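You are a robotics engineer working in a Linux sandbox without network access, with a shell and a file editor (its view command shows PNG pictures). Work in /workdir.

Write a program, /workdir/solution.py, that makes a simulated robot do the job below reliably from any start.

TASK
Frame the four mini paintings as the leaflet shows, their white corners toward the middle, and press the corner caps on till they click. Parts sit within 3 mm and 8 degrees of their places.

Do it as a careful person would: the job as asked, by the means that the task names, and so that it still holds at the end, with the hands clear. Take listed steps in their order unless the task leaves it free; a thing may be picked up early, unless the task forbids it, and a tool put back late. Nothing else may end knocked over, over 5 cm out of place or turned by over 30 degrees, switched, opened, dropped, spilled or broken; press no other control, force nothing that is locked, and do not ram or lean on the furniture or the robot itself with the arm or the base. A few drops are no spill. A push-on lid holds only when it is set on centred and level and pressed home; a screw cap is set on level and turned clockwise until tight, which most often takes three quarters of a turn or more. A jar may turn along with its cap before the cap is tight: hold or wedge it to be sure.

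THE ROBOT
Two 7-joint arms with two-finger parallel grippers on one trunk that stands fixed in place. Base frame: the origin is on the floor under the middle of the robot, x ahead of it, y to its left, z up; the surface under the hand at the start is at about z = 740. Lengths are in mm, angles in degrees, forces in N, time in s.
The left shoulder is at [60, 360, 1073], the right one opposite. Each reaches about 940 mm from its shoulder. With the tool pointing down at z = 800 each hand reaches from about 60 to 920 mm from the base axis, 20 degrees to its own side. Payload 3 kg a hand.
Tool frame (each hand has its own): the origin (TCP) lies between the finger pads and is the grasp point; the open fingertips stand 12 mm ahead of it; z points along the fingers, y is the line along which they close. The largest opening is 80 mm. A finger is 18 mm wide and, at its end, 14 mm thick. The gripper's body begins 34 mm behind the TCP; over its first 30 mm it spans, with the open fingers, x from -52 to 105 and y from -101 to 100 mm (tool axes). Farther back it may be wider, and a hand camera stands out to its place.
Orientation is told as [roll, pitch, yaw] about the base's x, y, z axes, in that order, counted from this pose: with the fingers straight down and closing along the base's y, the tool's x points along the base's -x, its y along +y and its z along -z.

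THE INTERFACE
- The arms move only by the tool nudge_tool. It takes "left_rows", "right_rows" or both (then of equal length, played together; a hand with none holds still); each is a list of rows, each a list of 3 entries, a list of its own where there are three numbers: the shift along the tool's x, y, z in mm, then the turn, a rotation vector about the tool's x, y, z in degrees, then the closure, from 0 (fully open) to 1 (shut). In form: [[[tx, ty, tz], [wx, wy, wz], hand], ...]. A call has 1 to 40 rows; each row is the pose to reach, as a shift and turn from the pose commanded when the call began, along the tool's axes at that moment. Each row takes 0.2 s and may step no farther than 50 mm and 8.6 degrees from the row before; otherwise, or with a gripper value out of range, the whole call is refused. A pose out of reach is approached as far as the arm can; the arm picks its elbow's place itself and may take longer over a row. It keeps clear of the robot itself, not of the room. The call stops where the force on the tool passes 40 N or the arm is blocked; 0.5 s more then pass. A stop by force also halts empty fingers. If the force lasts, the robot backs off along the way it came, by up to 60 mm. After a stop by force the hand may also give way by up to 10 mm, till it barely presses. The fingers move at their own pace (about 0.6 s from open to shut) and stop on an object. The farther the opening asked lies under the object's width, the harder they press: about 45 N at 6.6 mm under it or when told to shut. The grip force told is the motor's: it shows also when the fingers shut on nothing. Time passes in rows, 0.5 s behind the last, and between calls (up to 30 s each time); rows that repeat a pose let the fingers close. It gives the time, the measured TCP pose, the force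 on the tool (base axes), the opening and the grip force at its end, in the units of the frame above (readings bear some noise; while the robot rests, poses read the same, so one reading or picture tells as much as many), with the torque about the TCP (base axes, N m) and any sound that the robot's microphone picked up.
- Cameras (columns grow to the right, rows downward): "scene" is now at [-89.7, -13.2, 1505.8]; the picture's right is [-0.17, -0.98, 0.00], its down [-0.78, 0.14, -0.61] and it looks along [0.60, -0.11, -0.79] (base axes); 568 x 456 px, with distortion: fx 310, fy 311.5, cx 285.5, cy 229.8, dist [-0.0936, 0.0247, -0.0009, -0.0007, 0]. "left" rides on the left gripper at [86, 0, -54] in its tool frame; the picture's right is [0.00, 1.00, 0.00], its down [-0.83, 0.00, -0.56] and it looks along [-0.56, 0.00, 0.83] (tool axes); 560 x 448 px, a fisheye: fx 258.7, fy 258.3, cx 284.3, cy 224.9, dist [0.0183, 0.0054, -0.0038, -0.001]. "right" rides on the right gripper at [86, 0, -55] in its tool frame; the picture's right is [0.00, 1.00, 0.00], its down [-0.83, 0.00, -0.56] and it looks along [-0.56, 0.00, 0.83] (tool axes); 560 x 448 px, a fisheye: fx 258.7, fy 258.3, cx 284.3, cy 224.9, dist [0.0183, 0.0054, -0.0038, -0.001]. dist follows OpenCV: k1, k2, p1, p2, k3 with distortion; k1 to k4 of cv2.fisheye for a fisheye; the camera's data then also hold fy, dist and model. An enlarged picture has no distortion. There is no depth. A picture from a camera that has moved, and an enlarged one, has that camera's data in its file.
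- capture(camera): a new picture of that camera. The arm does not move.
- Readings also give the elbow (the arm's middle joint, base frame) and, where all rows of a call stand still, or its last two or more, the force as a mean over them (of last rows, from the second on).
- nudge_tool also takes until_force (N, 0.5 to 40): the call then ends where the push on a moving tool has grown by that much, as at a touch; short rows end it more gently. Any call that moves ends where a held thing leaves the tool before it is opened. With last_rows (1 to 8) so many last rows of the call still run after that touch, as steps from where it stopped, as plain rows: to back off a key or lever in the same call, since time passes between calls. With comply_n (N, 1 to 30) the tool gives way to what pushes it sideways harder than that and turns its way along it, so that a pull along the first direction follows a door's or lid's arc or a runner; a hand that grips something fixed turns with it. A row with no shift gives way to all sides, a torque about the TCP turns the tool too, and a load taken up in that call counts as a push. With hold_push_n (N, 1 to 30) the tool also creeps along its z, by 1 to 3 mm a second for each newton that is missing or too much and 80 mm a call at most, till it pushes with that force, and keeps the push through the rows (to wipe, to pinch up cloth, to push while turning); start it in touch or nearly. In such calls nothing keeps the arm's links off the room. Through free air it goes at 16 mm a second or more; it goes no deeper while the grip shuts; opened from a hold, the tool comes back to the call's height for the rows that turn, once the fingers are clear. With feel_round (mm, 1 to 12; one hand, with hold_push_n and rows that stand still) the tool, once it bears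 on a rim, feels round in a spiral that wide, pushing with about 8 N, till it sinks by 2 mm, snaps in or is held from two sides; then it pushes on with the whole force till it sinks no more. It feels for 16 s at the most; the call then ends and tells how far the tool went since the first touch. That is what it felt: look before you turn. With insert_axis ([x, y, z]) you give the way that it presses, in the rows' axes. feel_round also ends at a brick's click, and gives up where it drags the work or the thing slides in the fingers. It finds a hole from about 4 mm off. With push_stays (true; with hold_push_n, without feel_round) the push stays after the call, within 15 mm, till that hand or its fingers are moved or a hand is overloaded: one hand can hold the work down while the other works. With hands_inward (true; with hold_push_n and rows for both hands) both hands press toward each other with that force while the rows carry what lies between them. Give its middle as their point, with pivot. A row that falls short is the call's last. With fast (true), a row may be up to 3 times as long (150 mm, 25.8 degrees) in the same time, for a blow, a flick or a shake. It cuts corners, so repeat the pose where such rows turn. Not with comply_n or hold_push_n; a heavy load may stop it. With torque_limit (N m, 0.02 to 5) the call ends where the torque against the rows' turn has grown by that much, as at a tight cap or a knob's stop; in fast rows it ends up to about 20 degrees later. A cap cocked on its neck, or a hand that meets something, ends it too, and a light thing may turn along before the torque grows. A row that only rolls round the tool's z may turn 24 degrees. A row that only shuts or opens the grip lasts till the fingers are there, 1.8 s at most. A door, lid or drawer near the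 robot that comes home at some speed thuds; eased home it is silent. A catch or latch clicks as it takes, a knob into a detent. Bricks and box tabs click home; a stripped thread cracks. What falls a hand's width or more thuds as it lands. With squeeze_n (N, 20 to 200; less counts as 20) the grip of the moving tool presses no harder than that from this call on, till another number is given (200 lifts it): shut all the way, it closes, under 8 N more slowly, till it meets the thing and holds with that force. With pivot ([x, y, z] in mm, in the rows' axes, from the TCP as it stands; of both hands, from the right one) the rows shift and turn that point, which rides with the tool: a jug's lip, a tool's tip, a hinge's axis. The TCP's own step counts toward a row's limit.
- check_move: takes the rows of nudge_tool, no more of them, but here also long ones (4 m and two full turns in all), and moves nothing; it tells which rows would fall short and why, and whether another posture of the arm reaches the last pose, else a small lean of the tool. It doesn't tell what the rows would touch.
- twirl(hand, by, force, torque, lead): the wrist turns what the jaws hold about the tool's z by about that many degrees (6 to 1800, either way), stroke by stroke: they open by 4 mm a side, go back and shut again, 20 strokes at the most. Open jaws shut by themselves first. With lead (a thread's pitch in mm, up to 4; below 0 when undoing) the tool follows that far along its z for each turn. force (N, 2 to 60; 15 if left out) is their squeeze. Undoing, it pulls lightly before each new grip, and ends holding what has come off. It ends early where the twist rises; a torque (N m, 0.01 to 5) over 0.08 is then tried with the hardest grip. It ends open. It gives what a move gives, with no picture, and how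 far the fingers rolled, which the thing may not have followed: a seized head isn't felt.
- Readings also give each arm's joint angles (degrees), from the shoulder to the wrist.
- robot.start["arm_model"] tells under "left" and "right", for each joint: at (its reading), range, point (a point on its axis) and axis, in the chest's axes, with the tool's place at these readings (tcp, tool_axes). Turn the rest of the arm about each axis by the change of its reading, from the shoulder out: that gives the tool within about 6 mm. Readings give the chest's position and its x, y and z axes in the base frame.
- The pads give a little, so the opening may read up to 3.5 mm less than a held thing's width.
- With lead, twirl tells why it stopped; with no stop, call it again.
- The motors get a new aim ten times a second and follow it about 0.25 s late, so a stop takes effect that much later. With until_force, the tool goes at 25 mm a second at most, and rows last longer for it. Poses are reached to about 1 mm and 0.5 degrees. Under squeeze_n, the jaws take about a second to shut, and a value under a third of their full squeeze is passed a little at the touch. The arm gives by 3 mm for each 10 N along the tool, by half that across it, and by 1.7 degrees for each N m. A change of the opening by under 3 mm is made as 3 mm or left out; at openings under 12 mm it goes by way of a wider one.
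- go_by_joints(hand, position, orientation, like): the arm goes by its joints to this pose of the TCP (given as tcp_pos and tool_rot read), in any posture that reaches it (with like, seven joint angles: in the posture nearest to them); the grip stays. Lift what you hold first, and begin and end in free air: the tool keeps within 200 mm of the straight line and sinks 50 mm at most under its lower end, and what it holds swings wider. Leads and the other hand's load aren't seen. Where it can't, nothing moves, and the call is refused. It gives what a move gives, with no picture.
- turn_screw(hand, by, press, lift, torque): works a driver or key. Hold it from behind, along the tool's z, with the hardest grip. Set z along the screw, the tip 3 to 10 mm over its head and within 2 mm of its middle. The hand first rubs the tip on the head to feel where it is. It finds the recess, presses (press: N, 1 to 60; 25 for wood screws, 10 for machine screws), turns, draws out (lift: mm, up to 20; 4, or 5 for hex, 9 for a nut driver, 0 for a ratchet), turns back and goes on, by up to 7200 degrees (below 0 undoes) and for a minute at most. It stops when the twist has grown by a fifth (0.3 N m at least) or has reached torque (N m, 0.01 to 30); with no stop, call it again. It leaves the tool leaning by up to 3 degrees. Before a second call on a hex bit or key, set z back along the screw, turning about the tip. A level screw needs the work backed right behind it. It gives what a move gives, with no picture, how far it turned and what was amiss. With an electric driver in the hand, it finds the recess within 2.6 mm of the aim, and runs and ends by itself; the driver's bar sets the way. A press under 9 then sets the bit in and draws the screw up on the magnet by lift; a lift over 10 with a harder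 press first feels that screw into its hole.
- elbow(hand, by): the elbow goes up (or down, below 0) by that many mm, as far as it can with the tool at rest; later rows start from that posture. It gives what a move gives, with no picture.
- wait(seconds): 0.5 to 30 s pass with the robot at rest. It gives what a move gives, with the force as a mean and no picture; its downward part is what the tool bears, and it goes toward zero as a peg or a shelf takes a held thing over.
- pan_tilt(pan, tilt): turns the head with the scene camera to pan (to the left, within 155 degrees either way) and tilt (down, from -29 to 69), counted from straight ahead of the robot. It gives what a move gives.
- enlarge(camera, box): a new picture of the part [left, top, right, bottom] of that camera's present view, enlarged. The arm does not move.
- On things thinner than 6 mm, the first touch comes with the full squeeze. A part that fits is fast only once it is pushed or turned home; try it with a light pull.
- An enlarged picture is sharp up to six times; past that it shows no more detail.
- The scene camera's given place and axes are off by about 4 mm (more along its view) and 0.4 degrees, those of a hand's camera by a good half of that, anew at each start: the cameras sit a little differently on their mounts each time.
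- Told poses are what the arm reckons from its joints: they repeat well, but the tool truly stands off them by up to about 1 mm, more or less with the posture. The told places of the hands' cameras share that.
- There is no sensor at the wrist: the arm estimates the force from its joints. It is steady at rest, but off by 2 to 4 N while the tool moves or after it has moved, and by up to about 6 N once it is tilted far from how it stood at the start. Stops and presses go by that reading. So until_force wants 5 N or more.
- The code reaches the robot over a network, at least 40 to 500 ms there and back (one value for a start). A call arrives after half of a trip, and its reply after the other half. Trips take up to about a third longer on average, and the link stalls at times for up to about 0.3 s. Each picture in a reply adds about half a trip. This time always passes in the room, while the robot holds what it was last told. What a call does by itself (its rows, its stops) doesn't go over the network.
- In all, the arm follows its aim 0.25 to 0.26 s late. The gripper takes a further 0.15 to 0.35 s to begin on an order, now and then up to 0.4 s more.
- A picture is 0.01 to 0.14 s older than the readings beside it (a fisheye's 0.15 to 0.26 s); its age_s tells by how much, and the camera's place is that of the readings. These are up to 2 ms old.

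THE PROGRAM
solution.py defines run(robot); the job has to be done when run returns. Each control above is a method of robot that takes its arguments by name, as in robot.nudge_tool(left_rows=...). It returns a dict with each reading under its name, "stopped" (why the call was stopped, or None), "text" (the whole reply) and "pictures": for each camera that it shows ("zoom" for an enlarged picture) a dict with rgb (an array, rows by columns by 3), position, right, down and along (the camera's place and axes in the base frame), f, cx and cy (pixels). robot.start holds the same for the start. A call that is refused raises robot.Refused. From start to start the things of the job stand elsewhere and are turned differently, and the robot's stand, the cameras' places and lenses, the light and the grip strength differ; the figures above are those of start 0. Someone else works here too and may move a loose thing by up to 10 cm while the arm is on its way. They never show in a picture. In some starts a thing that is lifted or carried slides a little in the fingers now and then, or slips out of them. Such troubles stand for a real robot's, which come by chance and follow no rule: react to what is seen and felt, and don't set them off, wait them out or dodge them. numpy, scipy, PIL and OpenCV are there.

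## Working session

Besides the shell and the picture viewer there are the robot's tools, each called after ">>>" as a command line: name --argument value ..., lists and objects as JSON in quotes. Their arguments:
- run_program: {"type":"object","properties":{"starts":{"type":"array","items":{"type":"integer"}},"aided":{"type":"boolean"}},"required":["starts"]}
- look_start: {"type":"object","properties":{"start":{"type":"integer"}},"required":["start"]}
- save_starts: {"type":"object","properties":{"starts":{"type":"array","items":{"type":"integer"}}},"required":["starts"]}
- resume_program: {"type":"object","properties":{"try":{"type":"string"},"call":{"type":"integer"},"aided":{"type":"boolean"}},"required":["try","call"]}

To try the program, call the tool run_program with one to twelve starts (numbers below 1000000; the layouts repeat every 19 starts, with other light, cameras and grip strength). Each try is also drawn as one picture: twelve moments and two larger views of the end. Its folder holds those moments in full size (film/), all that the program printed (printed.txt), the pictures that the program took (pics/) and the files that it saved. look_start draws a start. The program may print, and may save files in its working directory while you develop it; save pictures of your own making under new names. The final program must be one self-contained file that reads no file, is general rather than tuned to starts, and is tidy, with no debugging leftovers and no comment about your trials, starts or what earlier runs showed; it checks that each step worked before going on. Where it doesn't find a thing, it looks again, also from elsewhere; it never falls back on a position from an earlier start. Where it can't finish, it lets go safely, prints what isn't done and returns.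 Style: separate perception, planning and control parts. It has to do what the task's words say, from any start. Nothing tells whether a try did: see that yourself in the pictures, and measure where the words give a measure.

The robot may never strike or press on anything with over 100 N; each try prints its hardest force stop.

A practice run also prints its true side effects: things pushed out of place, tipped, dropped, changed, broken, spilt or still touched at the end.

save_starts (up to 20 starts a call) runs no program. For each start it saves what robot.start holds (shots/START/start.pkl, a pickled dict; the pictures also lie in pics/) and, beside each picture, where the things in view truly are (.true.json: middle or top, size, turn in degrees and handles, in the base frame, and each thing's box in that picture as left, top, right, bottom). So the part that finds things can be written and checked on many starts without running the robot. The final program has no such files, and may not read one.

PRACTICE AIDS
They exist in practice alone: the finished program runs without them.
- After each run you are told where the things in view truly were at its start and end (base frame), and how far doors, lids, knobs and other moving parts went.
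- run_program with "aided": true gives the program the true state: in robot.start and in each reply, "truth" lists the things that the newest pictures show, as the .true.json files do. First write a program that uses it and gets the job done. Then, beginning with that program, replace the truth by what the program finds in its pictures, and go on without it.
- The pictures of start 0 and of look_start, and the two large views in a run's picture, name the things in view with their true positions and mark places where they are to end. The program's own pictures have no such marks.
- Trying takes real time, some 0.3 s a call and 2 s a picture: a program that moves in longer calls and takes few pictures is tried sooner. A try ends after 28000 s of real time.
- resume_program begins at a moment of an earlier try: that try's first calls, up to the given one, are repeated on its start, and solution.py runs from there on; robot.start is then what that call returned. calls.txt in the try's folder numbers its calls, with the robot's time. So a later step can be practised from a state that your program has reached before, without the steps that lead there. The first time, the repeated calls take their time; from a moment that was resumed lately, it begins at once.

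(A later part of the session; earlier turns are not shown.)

```bash
cd /workdir; for s in 100 111 113 105; do echo == $s; grep -E "SPREAD|SETBACK|sinkrail|CRASH|PRESS|SEARCH|DRAG|HANDOVER|SETDOWN|END|snap|thud" runs/022_start$s/log.txt | cut -c1-230; done
```

```text
== 100
  80.3 #50 SETDOWN
 330.6 #251 PRESS HOME
 351.0 #265 SEARCH NEAR
 356.1 #269 SETBACK the part is not where it was ['advance', 'fetch', 'inspect']
 371.0 #281 SETBACK the part has slipped ['fetch', 'take', 'rise', 'go', 'check_load']
 373.9 #283 SEARCH NEAR
 431.6 #318   sinkrail True [-1.2  0.5  1. ]
 473.8 #351   sinkrail True [ 1.  -0.7  0.5]
 509.5 #381   sinkrail True [ 1.2 -1.4 -0.3]
 540.5 #401 HANDOVER
 580.7 #427   sinkrail True [ 0.   1.6 -0. ]
 615.5 #456       l n 6 to [516.7 -33.4 791.2] err [-0.4 -0.1 12.1] 0.0 F [0.3, -1.7, 2.6] gap 14.0 q [ 33  33   8 115  -8  32  46] {'until_force': 20} stopped in row 6 (left hand): TOUCH ['heard: snap', "stopped in row 6 (left ha
 644.8 #480       l n 6 to [684.4 -34.2 792.2] err [ 1.  -0.1 11.1] 0.4 F [-2.4, 0.1, 3.7] gap 13.8 q [28 54  6 76 -6 50 35] {'until_force': 20} stopped in row 6 (left hand): TOUCH ['heard: snap', "stopped in row 6 (left hand): th
 672.7 #503       l n 6 to [517.3 174.1 791.7] err [ 0.1  0.2 11.3] 0.0 F [-1.3, -0.7, 3.5] gap 14.3 q [ 16  21   5 138  -5  21  25] {'until_force': 20} stopped in row 6 (left hand): TOUCH ['heard: snap', "stopped in row 6 (left h
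 710.4 #529 PRESS HOME
 718.6 #534       l n 13 to [685.1 172.8 793. ] err [ 0.9  0.1 23.8] 0.1 F [-2.4, -0.5, 5.5] gap 0.0 q [ 12  38   5 103  -5  39  19] {'until_force': 30} stopped in row 11 (left hand): TOUCH ['heard: snap', "stopped in row 11 (left
 725.9 #538 END cpu 117
== 111
 122.6 #89 SEARCH NEAR
 122.6 #90 SETBACK the part is not where it was ['advance', 'fetch', 'inspect']
 333.8 #261   sinkrail True [-0.8  0.6  0.2]
 369.7 #289   sinkrail True [ 1.4 -0.6  0.7]
 410.2 #323   sinkrail True [ 0.7 -1.5  0.1]
 435.2 #341 HANDOVER
 474.7 #367   sinkrail True [ 1.   1.8 -0.2]
 513.5 #395       l n 3 to [636.5 124.6 812.2] err [-0.9  0.1 -7.3] 0.5 F [0.4, -0.3, 0.3] gap 14.3 q [ 22  36   0 108   7  40  46] {'hold_push_n': 10, 'feel_round': 3} stopped in row 3 (left hand): it sank and bears again, or is 
 545.2 #420       l n 6 to [465.8 -84.3 792.9] err [ 0.4  0.1 10.8] 0.2 F [-0.2, 1.1, 0.3] gap 14.3 q [ 41  33   6 115  -6  32  52] {'until_force': 20} stopped in row 6 (left hand): TOUCH ['heard: snap', "stopped in row 6 (left ha
 573.5 #442       l n 6 to [464.3 124.2 793.2] err [ 0.6  0.  10.4] 0.1 F [1.3, 0.9, 0.7] gap 14.3 q [ 26  18   4 143  -3  19  32] {'until_force': 20} stopped in row 5 (left hand): TOUCH ['heard: snap', "stopped in row 5 (left han
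 599.0 #455 SETDOWN
 633.3 #475 SETDOWN
 673.9 #502       r n 6 to [635.8 -83.4 791.7] err [ 0.3 -0.1 10.9] 0.2 F [1.4, 0.0, 2.6] gap 14.3 q [ 12  39  14 106 -14  37  34] {'until_force': 20} stopped in row 6 (right hand): TOUCH ['heard: snap', "stopped in row 6 (right h
 680.8 #506 END cpu 112
== 113
 141.9 #112 SETBACK the jaws did not get the part ['advance', 'fetch', 'take']
 195.0 #154 SETDOWN
 198.3 #156 SETBACK the part has slipped ['set_down', 'travel', 'follow_route', 'go', 'check_load']
 201.3 #158 SEARCH NEAR
 323.9 #248 SETBACK the part has slipped ['fit_in', 'travel', 'follow_route', 'go', 'check_load']
 325.5 #249 SEARCH NEAR
 405.2 #303   sinkrail True [-0.9  0.5  3.7]
 445.0 #336   sinkrail True [ 1.8 -0.5  0.4]
 478.1 #365   sinkrail True [-0.4 -1.8 -0.4]
 511.1 #396   sinkrail True [0.8 1.2 0.6]
 544.1 #425       r n 6 to [617.7  75.  792.5] err [ 0.2 -0.4 10.9] 0.2 F [1.4, -0.6, 2.1] gap 14.3 q [34 48  4 87 -5 45 41] {'until_force': 20} stopped in row 6 (right hand): TOUCH ['heard: snap', "stopped in row 6 (right hand): 
 577.7 #452 PRESS HOME
 582.8 #455       r n 13 to [ 617.3 -133.4  793.5] err [ 0.6  0.  23.7] 0.1 F [-2.1, 2.0, 4.1] gap 0.0 q [ 19  31   3 115  -3  33  24] {'until_force': 30} stopped in row 10 (right hand): TOUCH ['heard: snap', "stopped in row 10 (r
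 599.4 #468 SETDOWN
 638.5 #495       r n 6 to [ 784.6 -131.7  792.5] err [-0.5 -0.1 11.1] 0.1 F [-1.0, 0.1, -0.1] gap 14.2 q [  8  59  14  68 -14  55 -66] {'until_force': 20} stopped in row 6 (right hand): TOUCH ['heard: snap', "stopped in row 6 (ri
 675.1 #518 SETDOWN
 712.7 #543       l n 6 to [784.8  72.8 791. ] err [-0.2 -0.3 12.1] 0.2 F [-1.0, 2.2, 0.7] gap 14.2 q [ 15  65  11  57 -12  60 -64] {'until_force': 20} stopped in row 6 (left hand): TOUCH ['heard: snap', "stopped in row 6 (left ha
 719.8 #547 END cpu 106
== 105
 170.9 #97 SETDOWN
 201.9 #113 SEARCH NEAR
 217.0 #120 SETBACK the part is not where it was ['advance', 'fetch', 'inspect']
 243.0 #132 SETDOWN
 533.2 #301   sinkrail True [-1.6  0.2  0. ]
 570.1 #322 HANDOVER
 619.9 #348   sinkrail True [1.5 1.  0.6]
 668.0 #379   sinkrail True [ 0.1 -1.2  0.1]
 717.0 #411   sinkrail True [ 1.1  1.7 -0.3]
 760.2 #438       r n 3 to [417.3  74.7 813. ] err [-0.9  0.1 -6.5] 0.3 F [0.2, 0.2, 1.3] gap 13.9 q [ 54  28  -4 124   4  28  48] {'hold_push_n': 10, 'feel_round': 3} stopped in row 3 (right hand): it sank and bears again, or is 
 793.0 #459       r n 7 to [ 417.5 -133.2  802.7] err [ 0.2 -0.1  3.8] 0.4 F [-0.3, -0.6, -2.8] gap 13.9 q [ 40  14  -6 149  11  22  24] {'until_force': 7} stopped in row 7 (right hand): TOUCH ['heard: snap', "stopped in row 7 (ri
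 833.2 #482       r n 3 to [ 589.1 -135.7  812. ] err [-1.1  0.1 -6.9] 0.3 F [-0.7, -1.4, 1.9] gap 14.2 q [ 36  31 -13 119  18  35  39] {'hold_push_n': 10, 'feel_round': 3} stopped in row 3 (right hand): it sank and bears again, o
 859.3 #496 SETDOWN
 902.4 #519       r n 6 to [584.9  75.6 792. ] err [-0.3  0.5 11. ] 0.2 F [-0.9, 0.1, 1.3] gap 14.1 q [ 36  44   4  95  -4  42 -48] {'until_force': 20} stopped in row 6 (right hand): TOUCH ['heard: snap', "stopped in row 6 (right 
 911.6 #523 END cpu 118
```

View /workdir/runs/022_start100/film.png

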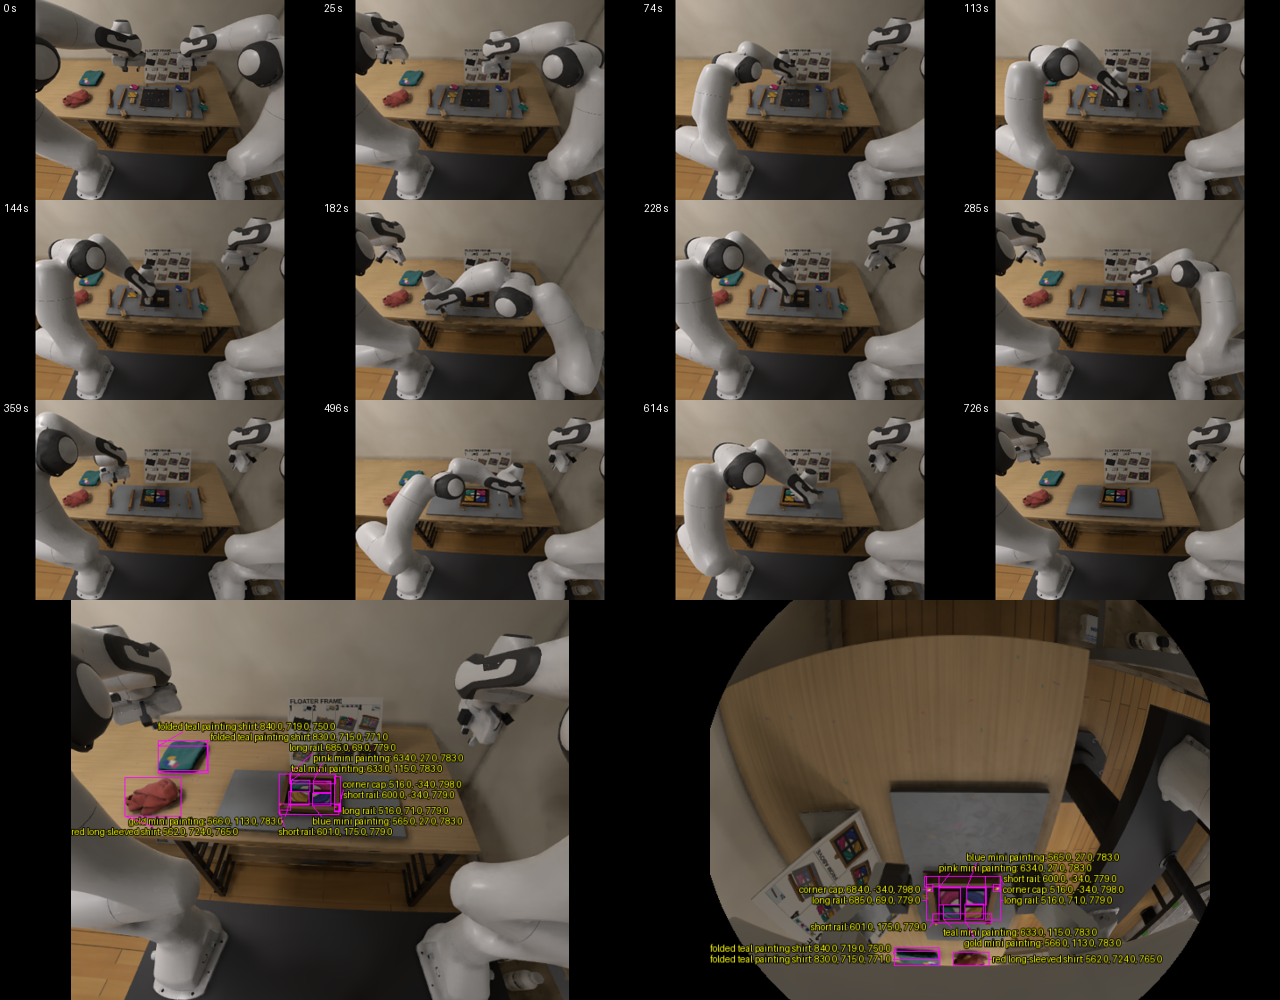

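View /workdir/runs/022_start111/film.png

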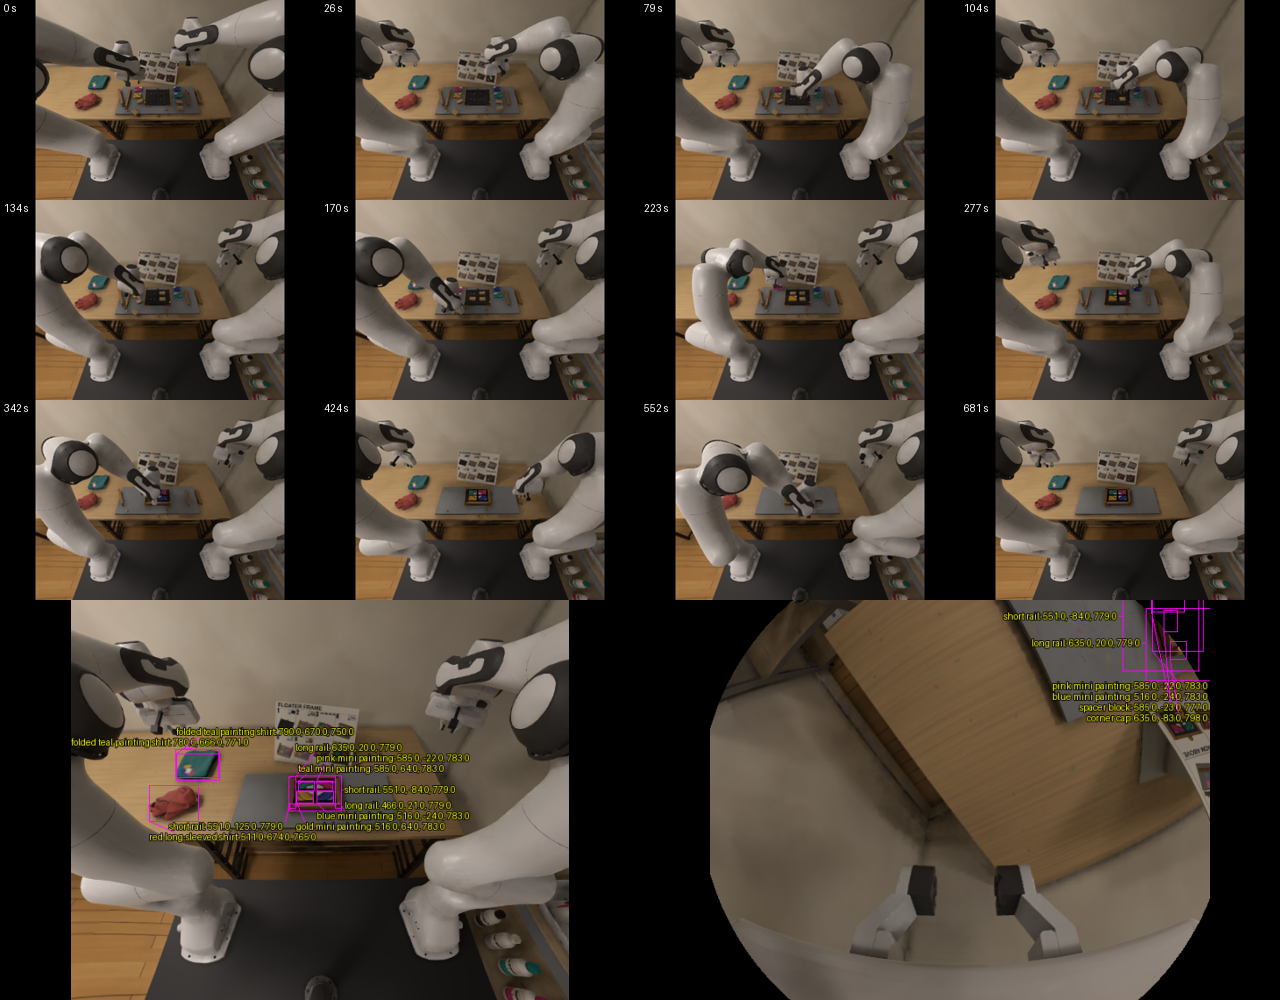

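```bash
cd /workdir && cat dev/lg.py; python3 dev/lg.py 022_start100 238 258 | cut -c1-220; echo; python3 dev/lg.py 022_start100 518 538 | cut -c1-220
```

```text
import sys,re,glob
run=sys.argv[1]; f=glob.glob(f'/workdir/runs/{run}*/log.txt')[0]
L=open(f).read().split('\n')
def short(l):
    l=re.sub(r"stopped in row (\d+) \((left|right) hand\): ",r"S\1 ",l)
    l=re.sub(r"; the commanded pose is now the measured one","",l)
    m=re.search(r" \[['\"].*$",l)
    if m and ' n ' in l and 'SETBACK' not in l:
        ex=m.group(0); l=l[:m.start()]
        h=re.findall(r"heard: [^'\"]*",ex); l+=' '+' '.join(h)
    l=re.sub(r"\{'until_force': (\d+)\}",r"uf\1",l); l=re.sub(r" +"," ",l); l=l.replace('[ ','[').replace(' ]',']')
    l=re.sub(r"d\d{4}_\w+\.jpg","",l)
    return l[:int(W)]
W=230
if len(sys.argv)>2 and sys.argv[2].isdigit():
    a,b=int(sys.argv[2]),int(sys.argv[3])
    for l in L:
        m=re.match(r"\s*[\d.]+ #(\d+)",l)
        if m and a<=int(m.group(1))<=b: print(short(l))
else:
    pat=sys.argv[2] if len(sys.argv)>2 else 'SETBACK|DROPPED|check:|DRAG|HANDOVER|sinkrail F|sink F|SURVEY|SEARCH|PRESS|CRASH|NONE|END|REFUSED|blocked|passed|heard: [^s]'
    for l in L:
        s=short(l)
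        if re.search(pat,s): print(s[:170])
 310.4 #238 r n 10 to [521.5 -307.1 770.5] err [0.9 -0.3 -0.1] 0.2 F [-0.4, 0.2, 0.3] gap 79.7 q [-1 24 6 138 44 23 -2] uf8 
 312.2 #239 r n 1 to [521.5 -307.1 770.5] err [0.9 -0.3 -0.1] 0.2 F [-0.5, 0.2, 0.4] gap 69.7 q [-1 24 6 138 44 23 -2] {'squeeze_n': 30} 
 313.9 #240 r n 5 to [522.4 -307.4 800.4] err [0.5 0.1 -0.2] 0.2 F [-0.1, -0.4, -0.2] gap 69.7 q [0 20 5 140 41 26 2] 
 313.9 #240 next r c1.3 p12 r14 w70/70 g[0. 7.1 9.] fit [34. 44. 25.] y-90 t0
 321.1 #242 r n 31 to [642.1 113.4 817.3] err [1.2 -0. 1.1] 0.5 F [-0.2, -1.2, 0.1] gap 69.7 q [21 58 26 72 -27 56 -128] 
 321.1 #244 grip 0.76 slid [0.9 0. -1.3] [-0.5 -0.5 0.1] 
 321.1 #244 sight board [-0.3 1. 0.5] target [-0.5 1.2 0.] sup 0.64 
 322.7 #245 r n 2 to [640.7 114.6 805.1] err [0.2 -0.3 -0.7] 0.6 F [0.1, -1.0, 0.6] gap 69.7 q [22 60 26 71 -28 55 -128] 
 323.8 #246 r n 2 to [640.7 114.6 805.1] err [0.1 -0.3 -0.6] 0.1 F [-0.1, -1.0, 0.7] gap 69.7 q [21 59 26 72 -28 55 -128] 
 324.8 #247 r n 2 to [640.7 114.6 805.1] err [0.2 -0.3 0.6] 0.1 F [-0.1, -1.1, 0.9] gap 69.7 q [21 59 26 72 -28 55 -129] 
 327.3 #248 r n 8 to [640.7 114.6 786.1] err [0.5 -0.1 5.8] 0.3 F [-0.4, -0.7, 0.2] gap 69.7 q [21 61 26 71 -28 53 -128] uf7 S8 TOUCH 
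 327.3 #248 sink True [0.5 -0.1 1.8]
 328.7 #249 r n 1 to [641.2 114.5 791.9] err [-0.5 -0.1 0.1] 0.5 F [0.0, -0.3, -0.1] gap 73.7 q [22 61 26 71 -28 54 -128] 
 330.6 #250 r n 6 to [640.7 114.4 852.] err [-0.8 -0.2 -0.2] 0.5 F [0.6, 0.4, 0.2] gap 73.7 q [20 55 28 73 -26 58 -128] 
 330.6 #251 seated 0.84 [-1.7 0.5 2.1] [-1.8 2.2 1.4]  
 330.6 #251 PRESS HOME
 332.4 #252 r n 2 to [633.7 115.3 844.4] err [-0.6 0. -0.2] 0.2 F [0.0, -0.4, 0.4] gap 0.0 q [21 55 27 74 -27 58 -128] 
 333.9 #253 r n 4 to [633.7 115.3 812.4] err [-0.4 -0.2 0.] 0.2 F [0.7, -0.7, -0.3] gap 0.0 q [21 58 26 73 -28 55 -128] 
 335.0 #254 r n 2 to [633.7 115.3 812.4] err [-0.3 -0.2 0.2] 0.2 F [0.7, -0.7, -0.4] gap 0.0 q [21 58 26 73 -28 55 -128] 
 337.3 #255 r n 15 to [633.4 115.1 776.6] err [1. 0.6 27.5] 0.1 F [0.2, -0.1, 0.4] gap 0.0 q [21 59 26 73 -28 55 -128] uf15 S8 TOUCH 
 339.0 #256 r n 8 to [634.4 115.7 784.1] err [0.1 0.4 20.] 0.5 F [0.5, -0.2, 1.0] gap 0.0 q [21 59 26 72 -28 55 -128] uf15 S5 TOUCH 
 340.2 #257 r n 3 to [640.4 114.3 851.9] err [-1.2 -0.9 -0.3] 0.3 F [-0.4, 0.3, -0.2] gap 0.0 q [20 54 28 73 -26 58 -128] 
 340.2 #258 seated 0.79 [-1.3 0.6 1.] [-0.1 0.2 0.6]  
 340.2 #258 PLACED teal painting [34. 44. 25.] y-90 t0
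 340.2 #258 FETCH long rail [-14.9 270.1 12.7] y0 t0
 340.2 #258 first l c2.5 p-0 r0 w18/38 g[-17.1 0. 10.] fit [-84. 0. 21.] y-90 t0

 695.8 #518 l n 15 to [682. 172.5 827.3] err [0.6 -0.4 0.] 0.4 F [-1.4, -1.8, 3.3] gap 13.8 q [12 37 6 104 -5 39 20] 
 695.8 #520 grip 0.68 slid [-0.1 0. 0.3] [-0. -0.2 0.] 
 695.8 #520 post 0.76 [0.3 0.1 0.] 
 695.8 #520 sight board [0.2 1.1 -0.8] target [0.9 1.3 -1.1] sup 0.69 
 697.5 #521 l n 2 to [682.8 173.7 815.5] err [-0. -0.5 0.5] 0.3 F [-1.8, -0.4, 2.1] gap 13.8 q [12 38 6 103 -5 39 20] 
 698.6 #522 l n 2 to [682.8 173.7 815.5] err [-0. -0.6 0.6] 0.3 F [-1.8, -0.5, 2.1] gap 13.8 q [12 38 6 103 -5 39 20] 
 699.6 #523 l n 2 to [682.8 173.7 815.5] err [-0. -0. 0.3] 0.3 F [-1.9, -0.8, 1.5] gap 13.8 q [12 38 5 103 -5 39 20] 
 701.4 #524 l n 7 to [682.8 173.7 800.5] err [-0.3 -0. 7.3] 0.3 F [-1.9, -0.7, 3.6] gap 13.8 q [12 39 5 103 -6 39 20] uf7 S6 TOUCH 
 701.4 #524 sink True [-0.3 -0. 3.3]
 703.7 #525 l n 6 to [682.5 173.7 793.8] err [1.7 -0.4 10.4] 0.5 F [-3.0, -0.4, 5.5] gap 13.8 q [12 40 5 103 -6 38 20] uf20 S6 TOUCH 
 706.0 #526 l n 9 to [684.2 173.3 782.2] err [0.2 0. 21.1] 0.5 F [-6.5, 1.0, 8.5] gap 13.8 q [11 40 6 103 -5 38 19] uf30 S8 TOUCH 
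 708.5 #527 l n 1 to [684.4 173.3 803.3] err [-0.4 -0.1 0.7] 0.1 F [-1.3, -0.9, 2.6] gap 27.0 q [11 39 6 103 -5 37 19] 
 710.4 #528 l n 6 to [684. 173.2 864.] err [0.4 0.4 -1.6] 0.1 F [-1.6, -1.2, 1.7] gap 27.0 q [11 33 6 104 -4 43 19] 
 710.4 #529 seated 0.82 [-0.1 -0.3 2.1] [-0. -0.5 -0.]  
 710.4 #529 PRESS HOME
 712.2 #530 l n 2 to [685.1 173.4 857.4] err [0.5 -0.3 0.1] 0.1 F [-1.7, -0.3, 3.4] gap 0.0 q [11 34 6 104 -5 43 19] 
 713.7 #531 l n 4 to [685.1 173.4 825.4] err [0.2 -0.5 0.7] 0.1 F [-1.3, -1.5, 3.0] gap 0.0 q [12 37 5 103 -5 40 19] 
 714.7 #532 l n 2 to [685.1 173.4 825.4] err [-0. -0.6 -0.5] 0.1 F [-1.1, -1.5, 3.1] gap 0.0 q [12 37 5 103 -5 40 19] 
 715.8 #533 l n 2 to [685.1 173.4 825.4] err [-0. -0.6 -0.4] 0.1 F [-1.1, -1.4, 3.1] gap 0.0 q [12 37 5 103 -5 40 19] 
 718.6 #534 l n 13 to [685.1 172.8 793.] err [0.9 0.1 23.8] 0.1 F [-2.4, -0.5, 5.5] gap 0.0 q [12 38 5 103 -5 39 19] uf30 S11 TOUCH heard: snap
 720.8 #535 l n 8 to [686. 172.9 796.8] err [1. 0. 20.3] 0.3 F [-3.5, -0.8, 6.7] gap 0.0 q [12 38 5 103 -5 39 19] uf30 S8 TOUCH 
 722.1 #536 l n 3 to [684.4 173.6 862.4] err [0.2 0.2 -1.5] 0.1 F [-1.7, -1.5, 0.0] gap 0.0 q [11 33 6 104 -4 43 19] 
 722.1 #536 PLACED cap [84. 104. 39.8] y-0 t0
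 725.9 #538 l n 15 to [599.8 580. 1077.] err [-0.2 0.6 -0.] 0.2 F [-1.3, -0.8, 2.7] gap 0.0 q [-12 6 -10 111 1 64 7] 
 725.9 #538 END cpu 117
```

```bash
cd /workdir && python3 dev/lg.py 022_start113 100 116 | cut -c1-220; echo; python3 dev/lg.py 022_start113 442 458 | cut -c1-220
```

```text
 130.3 #100 r n 1 to [665.3 14.3 783.1] err [0. 0. -0.1] 0.0 F [-0.4, 1.0, 1.2] gap 64.4 q [8 57 30 82 -32 51 -132] 
 132.1 #101 r n 6 to [665.3 14.3 843.] err [-0.1 -0.3 -0.2] 0.0 F [-0.9, -0.2, 0.2] gap 64.4 q [7 51 32 84 -30 55 -133] 
 132.1 #102 seated 0.92 [-0.4 0.3 0.] [-0.1 -0.3 0.]  
 132.1 #102 PLACED spacer [-34. 44. 19.] y-90 t0
 132.1 #102 FETCH spacer [-185.4 278.3 5.4] y111 t35
 132.1 #102 first r c2.6 p32 r15 w52/72 g[0. -0. 11.] fit [34. 44. 19.] y90 t0
 135.9 #104 r n 13 to [507.4 248.6 841.] err [0.2 0.5 1.2] 0.2 F [-0.3, 1.3, 0.6] gap 72.4 q [43 50 19 84 -67 47 -103] 
 135.9 #105 anchor [0. 0.5 -1.]
 135.9 #106 examine 0.82 [-185.6 277.5 6.1] y111 t35 moved [-0.2 -0.8 0.7]  
 135.9 #106 first r c1.8 p32 r14 w52/72 g[0. -0. 11.] fit [34. 44. 19.] y90 t0
 137.4 #108 r n 2 to [507.4 248.1 798.7] err [0.2 -0.4 0.1] 0.3 F [-1.0, 1.6, 1.7] gap 72.4 q [44 54 17 83 -70 43 -100] 
 137.4 #109 examine 0.61 [-185.8 277.2 5.6] y111 t36 moved [-0.1 -0.3 -0.5]  
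 137.4 #109 first r c2.2 p33 r14 w52/59 g[0. -0. 8.] fit [34. 44. 19.] y90 t0
 138.8 #110 r n 2 to [508.8 247.8 791.6] err [0.2 -0.2 -0.] 0.4 F [0.4, 0.2, 2.0] gap 59.4 q [45 55 16 83 -72 42 -97] 
 139.8 #111 r n 2 to [508.8 247.8 791.6] err [-0.1 0. 0.2] 0.2 F [-0.8, 1.1, 2.2] gap 59.4 q [45 55 16 83 -71 42 -98] 
 141.9 #112 r n 10 to [508.8 247.8 767.6] err [-0.8 1. 14.8] 0.7 F [-0.3, 2.1, 0.2] gap 59.4 q [45 56 16 82 -72 41 -97] uf8 S7 TOUCH 
 141.9 #112 SETBACK the jaws did not get the part ['advance', 'fetch', 'take']
 143.5 #113 r n 5 to [508. 248.8 782.4] err [1.1 -0.8 0.] 0.9 F [-0.8, 0.4, 0.4] gap 59.4 q [45 56 16 82 -71 42 -98] 
 145.2 #114 r n 6 to [509.1 248. 842.3] err [-0.1 0. 0.3] 0.3 F [-1.4, 1.5, 0.8] gap 59.4 q [43 49 18 86 -68 44 -101] 
 145.2 #114 FETCH spacer [-185.8 277.2 5.6] y111 t36
 145.2 #114 first r c3.6 p13 r14 w52/72 g[0. -4. 10.9] fit [34. 44. 19.] y-90 t0
 146.8 #116 r n 4 to [510. 249.4 842.1] err [-0.3 0. -0.2] 0.3 F [-0.9, -0.1, 0.9] gap 72.4 q [39 56 26 72 -48 60 -121] 

 564.3 #443 grip 0.43 slid [-1.1 -0. -0.8] [0. 0.5 -0.] 
 564.3 #443 post 0.69 [-0. 0.1 0.] 
 564.3 #443 sight board [-1. -0.2 1.] target [-1.1 -0.1 1.3] sup 0.71 
 566.0 #444 r n 2 to [615. -133.5 817.7] err [0.4 -0.1 -0.5] 0.4 F [-2.4, 0.0, 1.2] gap 14.2 q [20 31 3 116 -3 32 24] 
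 567.0 #445 r n 2 to [615. -133.5 817.7] err [0.6 -0.4 -0.4] 0.1 F [-0.7, -0.4, 0.3] gap 14.2 q [20 31 2 116 -3 32 24] 
 568.0 #446 r n 2 to [615. -133.5 817.7] err [0.6 -0.4 -0.3] 0.1 F [-0.7, -0.4, 0.3] gap 14.2 q [20 31 2 116 -3 32 24] 
 569.4 #447 r n 6 to [615. -133.5 802.7] err [0.4 0. 9.2] 0.1 F [-0.6, 1.6, 1.9] gap 14.2 q [20 32 2 116 -3 32 24] uf7 S4 TOUCH 
 569.4 #447 sink True [0.4 0. 5.2]
 571.6 #448 r n 6 to [615.4 -133.5 797.9] err [1.7 0.3 5.4] 0.4 F [0.2, -1.3, 13.1] gap 14.3 q [20 33 2 116 -3 31 24] uf20 
 573.9 #449 r n 9 to [617.1 -133.2 781.3] err [1. 0.1 22.7] 0.5 F [-3.7, -0.9, 8.5] gap 14.3 q [19 33 3 116 -3 31 24] uf30 S8 TOUCH 
 575.9 #450 r n 1 to [618.1 -133.1 804.] err [-0.1 -0.2 0.9] 0.2 F [-0.6, 1.1, 1.5] gap 27.4 q [19 33 3 116 -3 31 24] 
 577.7 #451 r n 6 to [618. -133.3 864.9] err [0.1 0. -1.9] 0.2 F [-0.3, -0.1, 2.5] gap 27.4 q [19 26 3 117 -2 37 24] 
 577.7 #452 seated 0.73 [-0. 0.1 1.2] [-0.5 0.3 0.]  
 577.7 #452 PRESS HOME
 578.8 #453 r n 2 to [617. -133.4 857.6] err [0. 0.3 0.1] 0.1 F [0.2, 0.7, -0.5] gap 3.1 q [19 26 3 116 -2 38 24] 
 580.2 #454 r n 4 to [617. -133.4 825.6] err [0.3 -0. -0.1] 0.1 F [-0.3, 0.9, 2.1] gap 0.0 q [19 30 3 116 -2 34 24] 
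 582.8 #455 r n 13 to [617.3 -133.4 793.5] err [0.6 0. 23.7] 0.1 F [-2.1, 2.0, 4.1] gap 0.0 q [19 31 3 115 -3 33 24] uf30 S10 TOUCH heard: snap
 584.8 #456 r n 8 to [617.9 -133.4 797.2] err [1. -0.1 20.1] 0.3 F [-1.3, 0.2, 4.4] gap 0.0 q [19 31 3 115 -3 33 24] uf30 S7 TOUCH 
 586.0 #457 r n 3 to [618.1 -133.3 863.] err [-0.4 -0.1 -1.5] 0.3 F [-3.2, 2.7, 0.4] gap 0.0 q [19 26 3 117 -2 37 23] 
 586.0 #457 PLACED cap [-84. -104. 39.8] y0 t0
 586.0 #457 FETCH cap [-183.4 -77.3 -11.3] y0 t0
 586.0 #457 first r c2.1 p-0 r0 w15/22 g[-3. 0. 7.7] fit [84. -104. 39.8] y0 t0
```

```bash
cd /workdir && cat src/a_geometry.py src/c_robot.py src/e_kit.py
```

```text
import itertools
from dataclasses import dataclass
from functools import cache, cached_property

import cv2
import numpy as np
from scipy.spatial.transform import Rotation

# ======================================================================================
# Geometry. Poses are 4 x 4 matrices, lengths mm, angles degrees.
# ======================================================================================

EX, EY, EZ = np.eye(3)


def pose(rotation=None, position=(0, 0, 0)):
    result = np.eye(4)
    if rotation is not None:
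        result[:3, :3] = rotation
    result[:3, 3] = position
    return result


def poses(rotations, positions):
    """An array of poses, from rotations and positions that broadcast together."""
    count = np.broadcast_shapes(np.shape(rotations)[:-2], np.shape(positions)[:-1])
    result = np.tile(np.eye(4), (*count, 1, 1))
    result[..., :3, :3], result[..., :3, 3] = rotations, positions
    return result.reshape(-1, 4, 4)


def grid(*values):
    """All combinations of the values, one to a row."""
    return np.stack(np.meshgrid(*values, indexing='ij'), axis=-1).reshape(-1, len(values)).astype(float)


def shift(x=0.0, y=0.0, z=0.0):
    return pose(None, (x, y, z))


def rot(vector):
    """Rotation matrix (or matrices) of a rotation vector in degrees."""
    return Rotation.from_rotvec(np.asarray(vector, float), degrees=True).as_matrix()


def rotvec(matrix):
    return Rotation.from_matrix(matrix[..., :3, :3]).as_rotvec(degrees=True)


def turn(axis, angle):
    return pose(rot(np.asarray(axis) * angle))


def inverse(frame):
    return np.linalg.inv(frame)


def apply(frame, points):
    return np.asarray(points) @ frame[:3, :3].T + frame[:3, 3]


def apply_each(frames, points):
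    """The points as each of the frames places them."""
    return points @ frames[:, :3, :3].transpose(0, 2, 1) + frames[:, None, :3, 3]


def unit(vectors):
    vectors = np.asarray(vectors, float)
    return vectors / (np.linalg.norm(vectors, axis=-1, keepdims=True) + 1e-12)


def angle_between(a, b):
    return np.degrees(np.arccos(np.clip(np.sum(unit(a) * unit(b), axis=-1), -1, 1)))


def apart(a, b):
    """Distance and angle between two poses."""
    return np.linalg.norm(a[:3, 3] - b[:3, 3]), np.linalg.norm(rotvec(a[:3, :3].T @ b[:3, :3]))


def swing(a, b):
    """The smallest rotation that takes direction a to direction b."""
    axis = np.cross(a, b)
    if np.linalg.norm(axis) < 1e-9:
        axis = np.cross(a, np.eye(3)[np.argmin(np.abs(a))])
    return rot(unit(axis) * angle_between(a, b))


def axes(z, y):
    """The rotation with the given z axis whose y axis is nearest to y."""
    z = unit(z)
    x = unit(np.cross(y, z))
    return np.column_stack([x, np.cross(z, x), z])


def mixed(start, end, share):
    """The pose that share of the way from start to end."""
    way = rotvec(start[:3, :3].T @ end[:3, :3])
    return pose(start[:3, :3] @ rot(way * share), start[:3, 3] + share * (end - start)[:3, 3])


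def dense(path, pace):
    """Poses along a path, after its first, no farther apart than pace and 8 degrees."""
    steps = []
    for start, end in zip(path, path[1:]):
        distance, angle = apart(start, end)
        count = int(np.ceil(max(distance / pace, angle / 8.2, 1e-6)))
        steps += [mixed(start, end, (k + 1) / count) for k in range(count)]
    return steps


def raised(frame, height):
    return shift(z=height) @ frame


def tilt(frame):
    return angle_between(frame[..., :3, 2], EZ)


def heading(frame):
    return np.degrees(np.arctan2(frame[1, 0], frame[0, 0]))


class Boxes:
    """A set of oriented boxes."""

    SIGNS = np.array(list(itertools.product((-1.0, 1.0), repeat=3)))

    def __init__(self, frames=(), halves=()):
        self.frames = np.asarray(frames, float).reshape(-1, 4, 4)
        self.halves = np.asarray(halves, float).reshape(-1, 3)

    @classmethod
    def spanning(cls, *spans):
        """Boxes along the axes, each given as (x0, x1, y0, y1, z0, z1)."""
        spans = np.asarray(spans, float).reshape(-1, 3, 2)
        return cls([pose(None, span.mean(1)) for span in spans], np.ptp(spans, axis=2) / 2)

    def __len__(self):
        return len(self.halves)

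    def __add__(self, other):
        return Boxes(np.concatenate([self.frames, other.frames]), np.concatenate([self.halves, other.halves]))

    def moved(self, frame):
        return Boxes(frame @ self.frames, self.halves)

    def grown(self, margin):
        return Boxes(self.frames, self.halves + margin)

    def corners(self):
        local = self.SIGNS[None] * self.halves[:, None]
        return (local @ self.frames[:, :3, :3].transpose(0, 2, 1) + self.frames[:, None, :3, 3]).reshape(-1, 3)

    def touching(self, other):
        """For each box, whether it overlaps any of the other boxes."""
        mine, theirs = self.frames[:, :3, :3].transpose(0, 2, 1), other.frames[:, :3, :3].transpose(0, 2, 1)
        offsets = other.frames[None, :, :3, 3] - self.frames[:, None, :3, 3]
        spans = (self.halves[:, None] @ np.abs(mine)) + (other.halves[:, None] @ np.abs(theirs))[:, 0]
        i, j = np.nonzero(np.all(np.abs(offsets) < spans, axis=2))
        mine, theirs = mine[i], theirs[j]
        lines = np.concatenate([mine, theirs, np.cross(mine[:, :, None], theirs[:, None]).reshape(-1, 9, 3)], axis=1)
        reach = sum(np.abs(lines @ rows.transpose(0, 2, 1)) @ halves[:, :, None]
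                    for rows, halves in ((mine, self.halves[i]), (theirs, other.halves[j])))
        parted = np.any(np.abs(lines @ offsets[i, j][:, :, None]) > reach + 1e-6, axis=(1, 2))
        return np.bincount(i[~parted], minlength=len(self)) > 0

    def fit_at(self, frames, other):
        """For each of the frames, whether these boxes, placed by it, stay clear of the other boxes."""
        frames = np.reshape(frames, (-1, 4, 4))
        clear = np.empty(len(frames), bool)
        for first in range(0, len(frames), 300):
            some = frames[first:first + 300]
            placed = Boxes(some[:, None] @ self.frames, np.tile(self.halves, (len(some), 1)))
            clear[first:first + 300] = ~placed.touching(other).reshape(len(some), -1).any(1)
        return clear

    def free_share(self, starts, ends):
        """What share of each line from a start to an end lies before the first box on it."""
        shares = np.ones(len(ends))
        for frame, half in zip(self.frames, self.halves):
            start = (starts - frame[:3, 3]) @ frame[:3, :3]
            ray = (ends - starts) @ frame[:3, :3]
            ray = np.where(np.abs(ray) < 1e-9, 1e-9, ray)
            a, b = (-half - start) / ray, (half - start) / ray
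            enter, leave = np.minimum(a, b).max(1), np.maximum(a, b).min(1)
            shares = np.where((enter < leave) & (leave > 0), np.minimum(shares, enter), shares)
        return shares

    def hide(self, eye, points):
        """Which of the points the boxes hide from the eye."""
        return self.free_share(eye, points) < 1


# ======================================================================================
# The robot's own shape and kinematics
# ======================================================================================

TOOL_DOWN = np.diag([-1.0, 1.0, -1.0])


class Kinematics:
    """One arm's joints, from the model that the robot tells at the start."""

    def __init__(self, start, side):
        model = start['arm_model'][side]
        chest = pose(np.array(start['chest axes']).T, start['chest position'])
        self.home = np.array(model['at'])
        self.low, self.high = np.array(model['range']).T
        self.points = apply(chest, model['point'])
        self.axes = unit(np.array(model['axis']) @ chest[:3, :3].T)
        self.tool = chest @ pose(Rotation.from_matrix(np.array(model['tool_axes']).T).as_matrix(), model['tcp'])
        self.shoulder = self.points[1]

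    def forward(self, joints):
        """For each row of joint angles: the tool's pose, and a point on each joint's axis with that axis."""
        count = len(joints)
        turns = rot(((joints - self.home)[:, :, None] * self.axes).reshape(-1, 3)).reshape(count, 7, 3, 3)
        frame = np.tile(np.eye(4), (count, 1, 1))
        step = frame.copy()
        points, lines = np.empty((2, count, 7, 3))
        for k in range(7):
            points[:, k] = frame[:, :3, :3] @ self.points[k] + frame[:, :3, 3]
            lines[:, k] = frame[:, :3, :3] @ self.axes[k]
            step[:, :3, :3] = turns[:, k]
            step[:, :3, 3] = self.points[k] - turns[:, k] @ self.points[k]
            frame = frame @ step
        return frame @ self.tool, points, lines

    def solve(self, goals, margin=5.0):
        """Elbow-up joint angles for each goal, and whether they reach it."""
        goals = np.asarray(goals).reshape(-1, 4, 4)
        low, high = self.low + margin, self.high - margin
        low[3] += 25.0
        rest = np.array([0.0, 20.0, 0.0, 120.0, 0.0, 45.0, 0.0])
        joints = np.tile(rest, (len(goals), 1))
        way = goals[:, :3, 3] - 150 * goals[:, :3, 2] - self.shoulder
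        joints[:, 0] = np.degrees(np.arctan2(way[:, 1], way[:, 0])) * self.axes[0, 2]
        tools, _, lines = self.forward(joints)
        local = tools[:, :3, :3].transpose(0, 2, 1) @ goals[:, :3, :3]
        twist = np.degrees(np.arctan2(local[:, 1, 0] - local[:, 0, 1], local[:, 0, 0] + local[:, 1, 1]))
        middle = (low[6] + high[6]) / 2
        joints[:, 6] = (twist * np.sum(lines[:, 6] * tools[:, :3, 2], 1) - middle + 180) % 360 - 180 + middle
        ease = np.array([1.0, 1.0, 0.4, 1.0, 1.0, 1.0, 1.0])
        for _ in range(45):
            joints = np.clip(joints, low, high)
            tools, points, lines = self.forward(joints)
            error = np.hstack([(goals[:, :3, 3] - tools[:, :3, 3]) / 300,
                               np.radians(rotvec(goals[:, :3, :3] @ tools[:, :3, :3].transpose(0, 2, 1)))])
            if np.abs(error).max() < 2e-3:
                break
            rows = np.concatenate([np.cross(lines, tools[:, None, :3, 3] - points) / 300, lines], axis=2)
            free = np.tile(ease, (len(goals), 1))
            for _ in range(2):
                scaled = rows * free[:, :, None]
                normal = rows.transpose(0, 2, 1) @ scaled + 2e-3 * np.eye(6)
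                step = np.degrees(scaled @ np.linalg.solve(normal, error[:, :, None]))[:, :, 0]
                free[((joints <= low) & (step < 0)) | ((joints >= high) & (step > 0))] = 0
            joints = joints + step * np.minimum(1, 15 / (np.abs(step).max(1, keepdims=True) + 1e-9))
        return np.clip(joints, low, high), (np.abs(error).max(1) < 4e-3) & (np.abs(joints[:, 2]) < 75)


def finger_boxes(gap, widest=None):
    """The fingers, in the tool's frame, over all openings from gap to widest."""
    inner, outer = gap / 2, (gap if widest is None else widest) / 2
    steps = ((0.0, 13.5, -6.0, 12.0), (3.0, 20.0, -14.0, -6.0), (7.0, 27.0, -34.0, -14.0))
    return Boxes.spanning(*[(-9, 9, *sorted((side * (inner + near), side * (outer + far))), back, front)
                            for near, far, back, front in steps for side in (-1, 1)])


PALM = Boxes.spanning((-22, 22, -102, 102, -100, -34))
HAND = PALM + Boxes.spanning((-53, -22, -17, 17, -110, -58), (60, 106, -22, 22, -110, -42),
                             (-58, 58, -58, 58, -300, -112))


def arm_base_boxes(shoulder):
    return Boxes.spanning((-150, 85, -95, 95, -340, -110), (-130, 130, -130, 130, -110, 80)).moved(pose(None, shoulder))


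# ======================================================================================
# The kit and its leaflet. The board's frame lies on top of the work board, under the
# middle of the back panel, with x toward the panel's hanger.
# ======================================================================================

BOARD_THICKNESS = 18.0
BOARD_SPAN = np.array([[-175.0, 145.0], [-360.0, 360.0]])
PANEL_TOP, PEG_TOP, POST_TOP = 9.0, 21.0, 41.0
LAP_LENGTH = 18.5
LEAFLET_LEAN = 20.5
QUARTERS = ((1, 1), (1, -1), (-1, 1), (-1, -1))
PINS = [(s * x, t * y, top) for s, t in QUARTERS for x, y, top in ((84, 104, POST_TOP), (34, 30, PEG_TOP), (34, 58, PEG_TOP))]
ACROSS = turn(EZ, -90)


def board_shape():
    """The work board with the back panel in its jig."""
    shape = Shape()
    for s in (-1, 1):
        shape.line((s * 93.9, -70 if s < 0 else 20, PANEL_TOP), (s * 93.9, 70, PANEL_TOP), EZ, step=6)
        shape.line((BOARD_SPAN[0, (s + 1) // 2], -355, 0), (BOARD_SPAN[0, (s + 1) // 2], 355, 0), EZ, step=12)
        shape.line((-170, s * 360, 0), (140, s * 360, 0), EZ, step=12)
    for s, t in QUARTERS:
        shape.line((s * 93.9, t * 75, PANEL_TOP), (s * 93.9, t * 110, PANEL_TOP), EZ, step=5)
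        shape.line((s * 90, t * 114, PANEL_TOP), (0, t * 114, PANEL_TOP), EZ, step=6)
        shape.line((s * 101.7, t * 76, 7.4), (s * 101.7, t * 120, 7.4), EZ, step=5)
        shape.line((s * 94, t * 121.7, 7.4), (0, t * 121.7, 7.4), EZ, step=6)
    for x, y, top in PINS:
        shape.lathe(x, y, 3.0, np.arange(PANEL_TOP + 1.5, top - 1.5, 2.5))
        shape.circle((x, y, top - 1.2), 3.0, 1, rim=True)
    return shape


def post_tip_shape():
    """What shows of a corner post above the rails, from the middle of its top."""
    shape = Shape()
    shape.lathe(0, 0, 3.0, np.linspace(-6.5, -2, 8))
    shape.circle((0, 0, -1.2), 3.0, 1, rim=True, count=20)
    shape.circle((0, 0, 0), 1.8, 1, count=14)
    return shape


def board_boxes(sunk=0.0):
    """The work board and the back panel in its jig, with their tops lower by sunk, and the pins."""
    return Boxes.spanning((*BOARD_SPAN.ravel(), -BOARD_THICKNESS, -sunk), (-102, 102, -122, 122, -5, PANEL_TOP - sunk),
                          (94, 118, -15, 15, -5, PANEL_TOP - sunk),
                          *[(x - 3, x + 3, y - 3, y + 3, PANEL_TOP, top) for x, y, top in PINS])


def fittings_boxes():
    """What is of wood or brass on the bare board: the jig, the hanger and the pins."""
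    return Boxes.spanning(*[(*sorted((s * 93, s * 103)), -123, 123, 0, 8) for s in (-1, 1)],
                          *[(-103, 103, *sorted((s * 113, s * 123)), 0, 8) for s in (-1, 1)],
                          (93, 119, -16, 16, 0, PANEL_TOP),
                          *[(x - 3.5, x + 3.5, y - 3.5, y + 3.5, PANEL_TOP, top) for x, y, top in PINS])


def spacer_shape():
    span = (-26, 26, -16, 16, -10, 10)
    shape = Shape(Boxes.spanning(span))
    shape.box(span, step=2.5)
    for s, t in QUARTERS:
        shape.hole((s * 14, 0, t * 10), 3.5, t)
    return shape


def painting_shape():
    span = (-35, 35, -25, 25, -8, 8)
    shape = Shape(Boxes.spanning(span))
    shape.box(span, step=2.5)
    return shape


def rail_shape(length, laps):
    """A rail whose half laps are at its top (laps = 1) or its bottom (laps = -1)."""
    end, shoulder = length / 2, length / 2 - LAP_LENGTH
    whole, short = (-end, end, -9, 9, *sorted((0, 12 * laps))), (-shoulder, shoulder, -9, 9, *sorted((0, -12 * laps)))
    shape = Shape(Boxes.spanning(whole, short, (-shoulder, shoulder, -9, 9, -2, 2)))
    shape.box(whole, step=4, weight=0.6, skip=[(2, int(laps < 0))])
    shape.box(short, step=4, weight=0.6, skip=[(2, int(laps > 0))])
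    for s, t in QUARTERS:
        shape.line((s * shoulder, t * 9, 0), (s * end, t * 9, 0), -laps * EZ, t * EY)
        shape.line((s * end, t * 9, 0), (s * end, 0, 0), -laps * EZ, s * EX)
        shape.hole((s * (end - 9), 0, 6 * (laps + t)), 3.8, t)
    return shape


def cap_shape():
    shape = Shape()
    shape.circle((0, 0, -6.75), 7.5, -1, rim=True, count=28)
    shape.circle((0, 0, 4.35), 7.5, 1, rim=True, count=28)
    shape.hole((0, 0, -6.75), 3.3, -1)
    shape.lathe(0, 0, 7.5, np.linspace(-5.8, 3.4, 7))
    radii = np.linspace(0.8, 6.8, 9)
    shape.lathe(0, 0, radii, np.sqrt(12.9 ** 2 - radii ** 2) - 6.15, np.degrees(np.arccos(radii / 12.9)))
    return shape


@dataclass(eq=False)
class Kind:
    """A kind of part. Its frame lies in its middle, with x along it and z up in the finished frame."""

    name: str
    tint: str
    size: tuple
    shape: Shape
    places: list
    lead: float
    symmetries: tuple = (np.eye(4), turn(EZ, 180))
    white_corner: tuple = None

    def __post_init__(self):
        self.half = np.array(self.size) / 2
        self.box = Boxes(np.eye(4), self.half)
        self.solids = self.shape.solids if len(self.shape.solids) else self.box
        self.slender = self.size[0] > 100


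def painting(colour, quarter):
    place = shift(34 * quarter[0], 44 * quarter[1], PANEL_TOP + 16) @ ACROSS
    return Kind(f'{colour} painting', colour, (70, 50, 16), painting_shape(), [place], 12.0, (np.eye(4),),
                (29 * quarter[1], -19 * quarter[0], 8))


BOARD, POST_TIP = board_shape(), post_tip_shape()
SPACER = Kind('spacer', 'pale wood', (52, 32, 20), spacer_shape(),
              [shift(34 * s, 44 * t, PANEL_TOP + 10) @ ACROSS for s, t in QUARTERS], PEG_TOP - PANEL_TOP)
PAINTINGS = [painting(*entry) for entry in zip(('teal', 'pink', 'gold', 'blue'), QUARTERS)]
LONG_RAIL = Kind('long rail', 'dark wood', (226, 18, 24), rail_shape(226, -1),
                 [shift(84 * s, 0, PANEL_TOP + 12) @ ACROSS for s in (1, -1)], POST_TOP - PANEL_TOP)
SHORT_RAIL = Kind('short rail', 'dark wood', (186, 18, 24), rail_shape(186, 1),
                  [shift(0, 104 * s, PANEL_TOP + 12) for s in (1, -1)], POST_TOP - PANEL_TOP - 12)
CAP = Kind('cap', 'gold', (15, 15, 13.5), cap_shape(),
           [shift(84 * s, 104 * t, PANEL_TOP + 24 + 6.75) for s, t in QUARTERS], POST_TOP - PANEL_TOP - 24,
           tuple(turn(EZ, angle) for angle in range(0, 360, 15)))
STEPS = ([SPACER], PAINTINGS, [LONG_RAIL], [SHORT_RAIL], [CAP])
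KINDS = [kind for step in STEPS for kind in step]


@dataclass(eq=False)
class Part:
    """A part that has been seen. place is set once it sits in the picture frame."""

    kind: Kind
    frame: np.ndarray
    score: float = 0.0
    place: np.ndarray = None
    held: bool = False
    detours: int = 0
    setbacks: int = 0

    @property
    def solids(self):
        return self.kind.solids.moved(self.frame)


def solids_of(parts):
    return sum((part.solids for part in parts), Boxes())


def leaflet_shape():
    """The lower and side edges of the leaflet's face, from the middle of the lower one."""
    shape, lean = Shape(), rot(EY * LEAFLET_LEAN)
    shape.line(-205 * EY, 205 * EY, -lean[:, 0], step=8)
    for s in (-1, 1):
        shape.line(s * 210 * EY, s * 210 * EY + 120 * lean[:, 2], -lean[:, 0], step=8)
    return shape


def leaflet_boxes():
    """The leaflet's tent, from the middle of its lower front edge."""
    face = Boxes.spanning((0, 30, -212, 212, 0, 285)).moved(turn(EY, LEAFLET_LEAN))
    return face + Boxes.spanning((96, 195, -212, 212, 0, 265), (40, 96, -212, 212, 0, 110))


def pads_shape():
    """The edges of the wide open fingers' dark pads, in the tool's frame."""
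    shape = Shape()
    for s in (-1, 1):
        shape.line((8.75, s * 49.2, -4.8), (8.75, s * 49.2, 7), EX, step=0.7)
        shape.line((7.75, s * 48.2, -5.8), (-7.75, s * 48.2, -5.8), -EZ, step=0.7)
        shape.line((8.75, s * 41, 9.27), (8.75, s * 47.5, 9.27), EX, step=0.35)
        shape.line((-8.75, s * 41, -5.8), (-8.75, s * 47.5, -5.8), -EZ, step=0.35)
    return shape


PADS = pads_shape()
```

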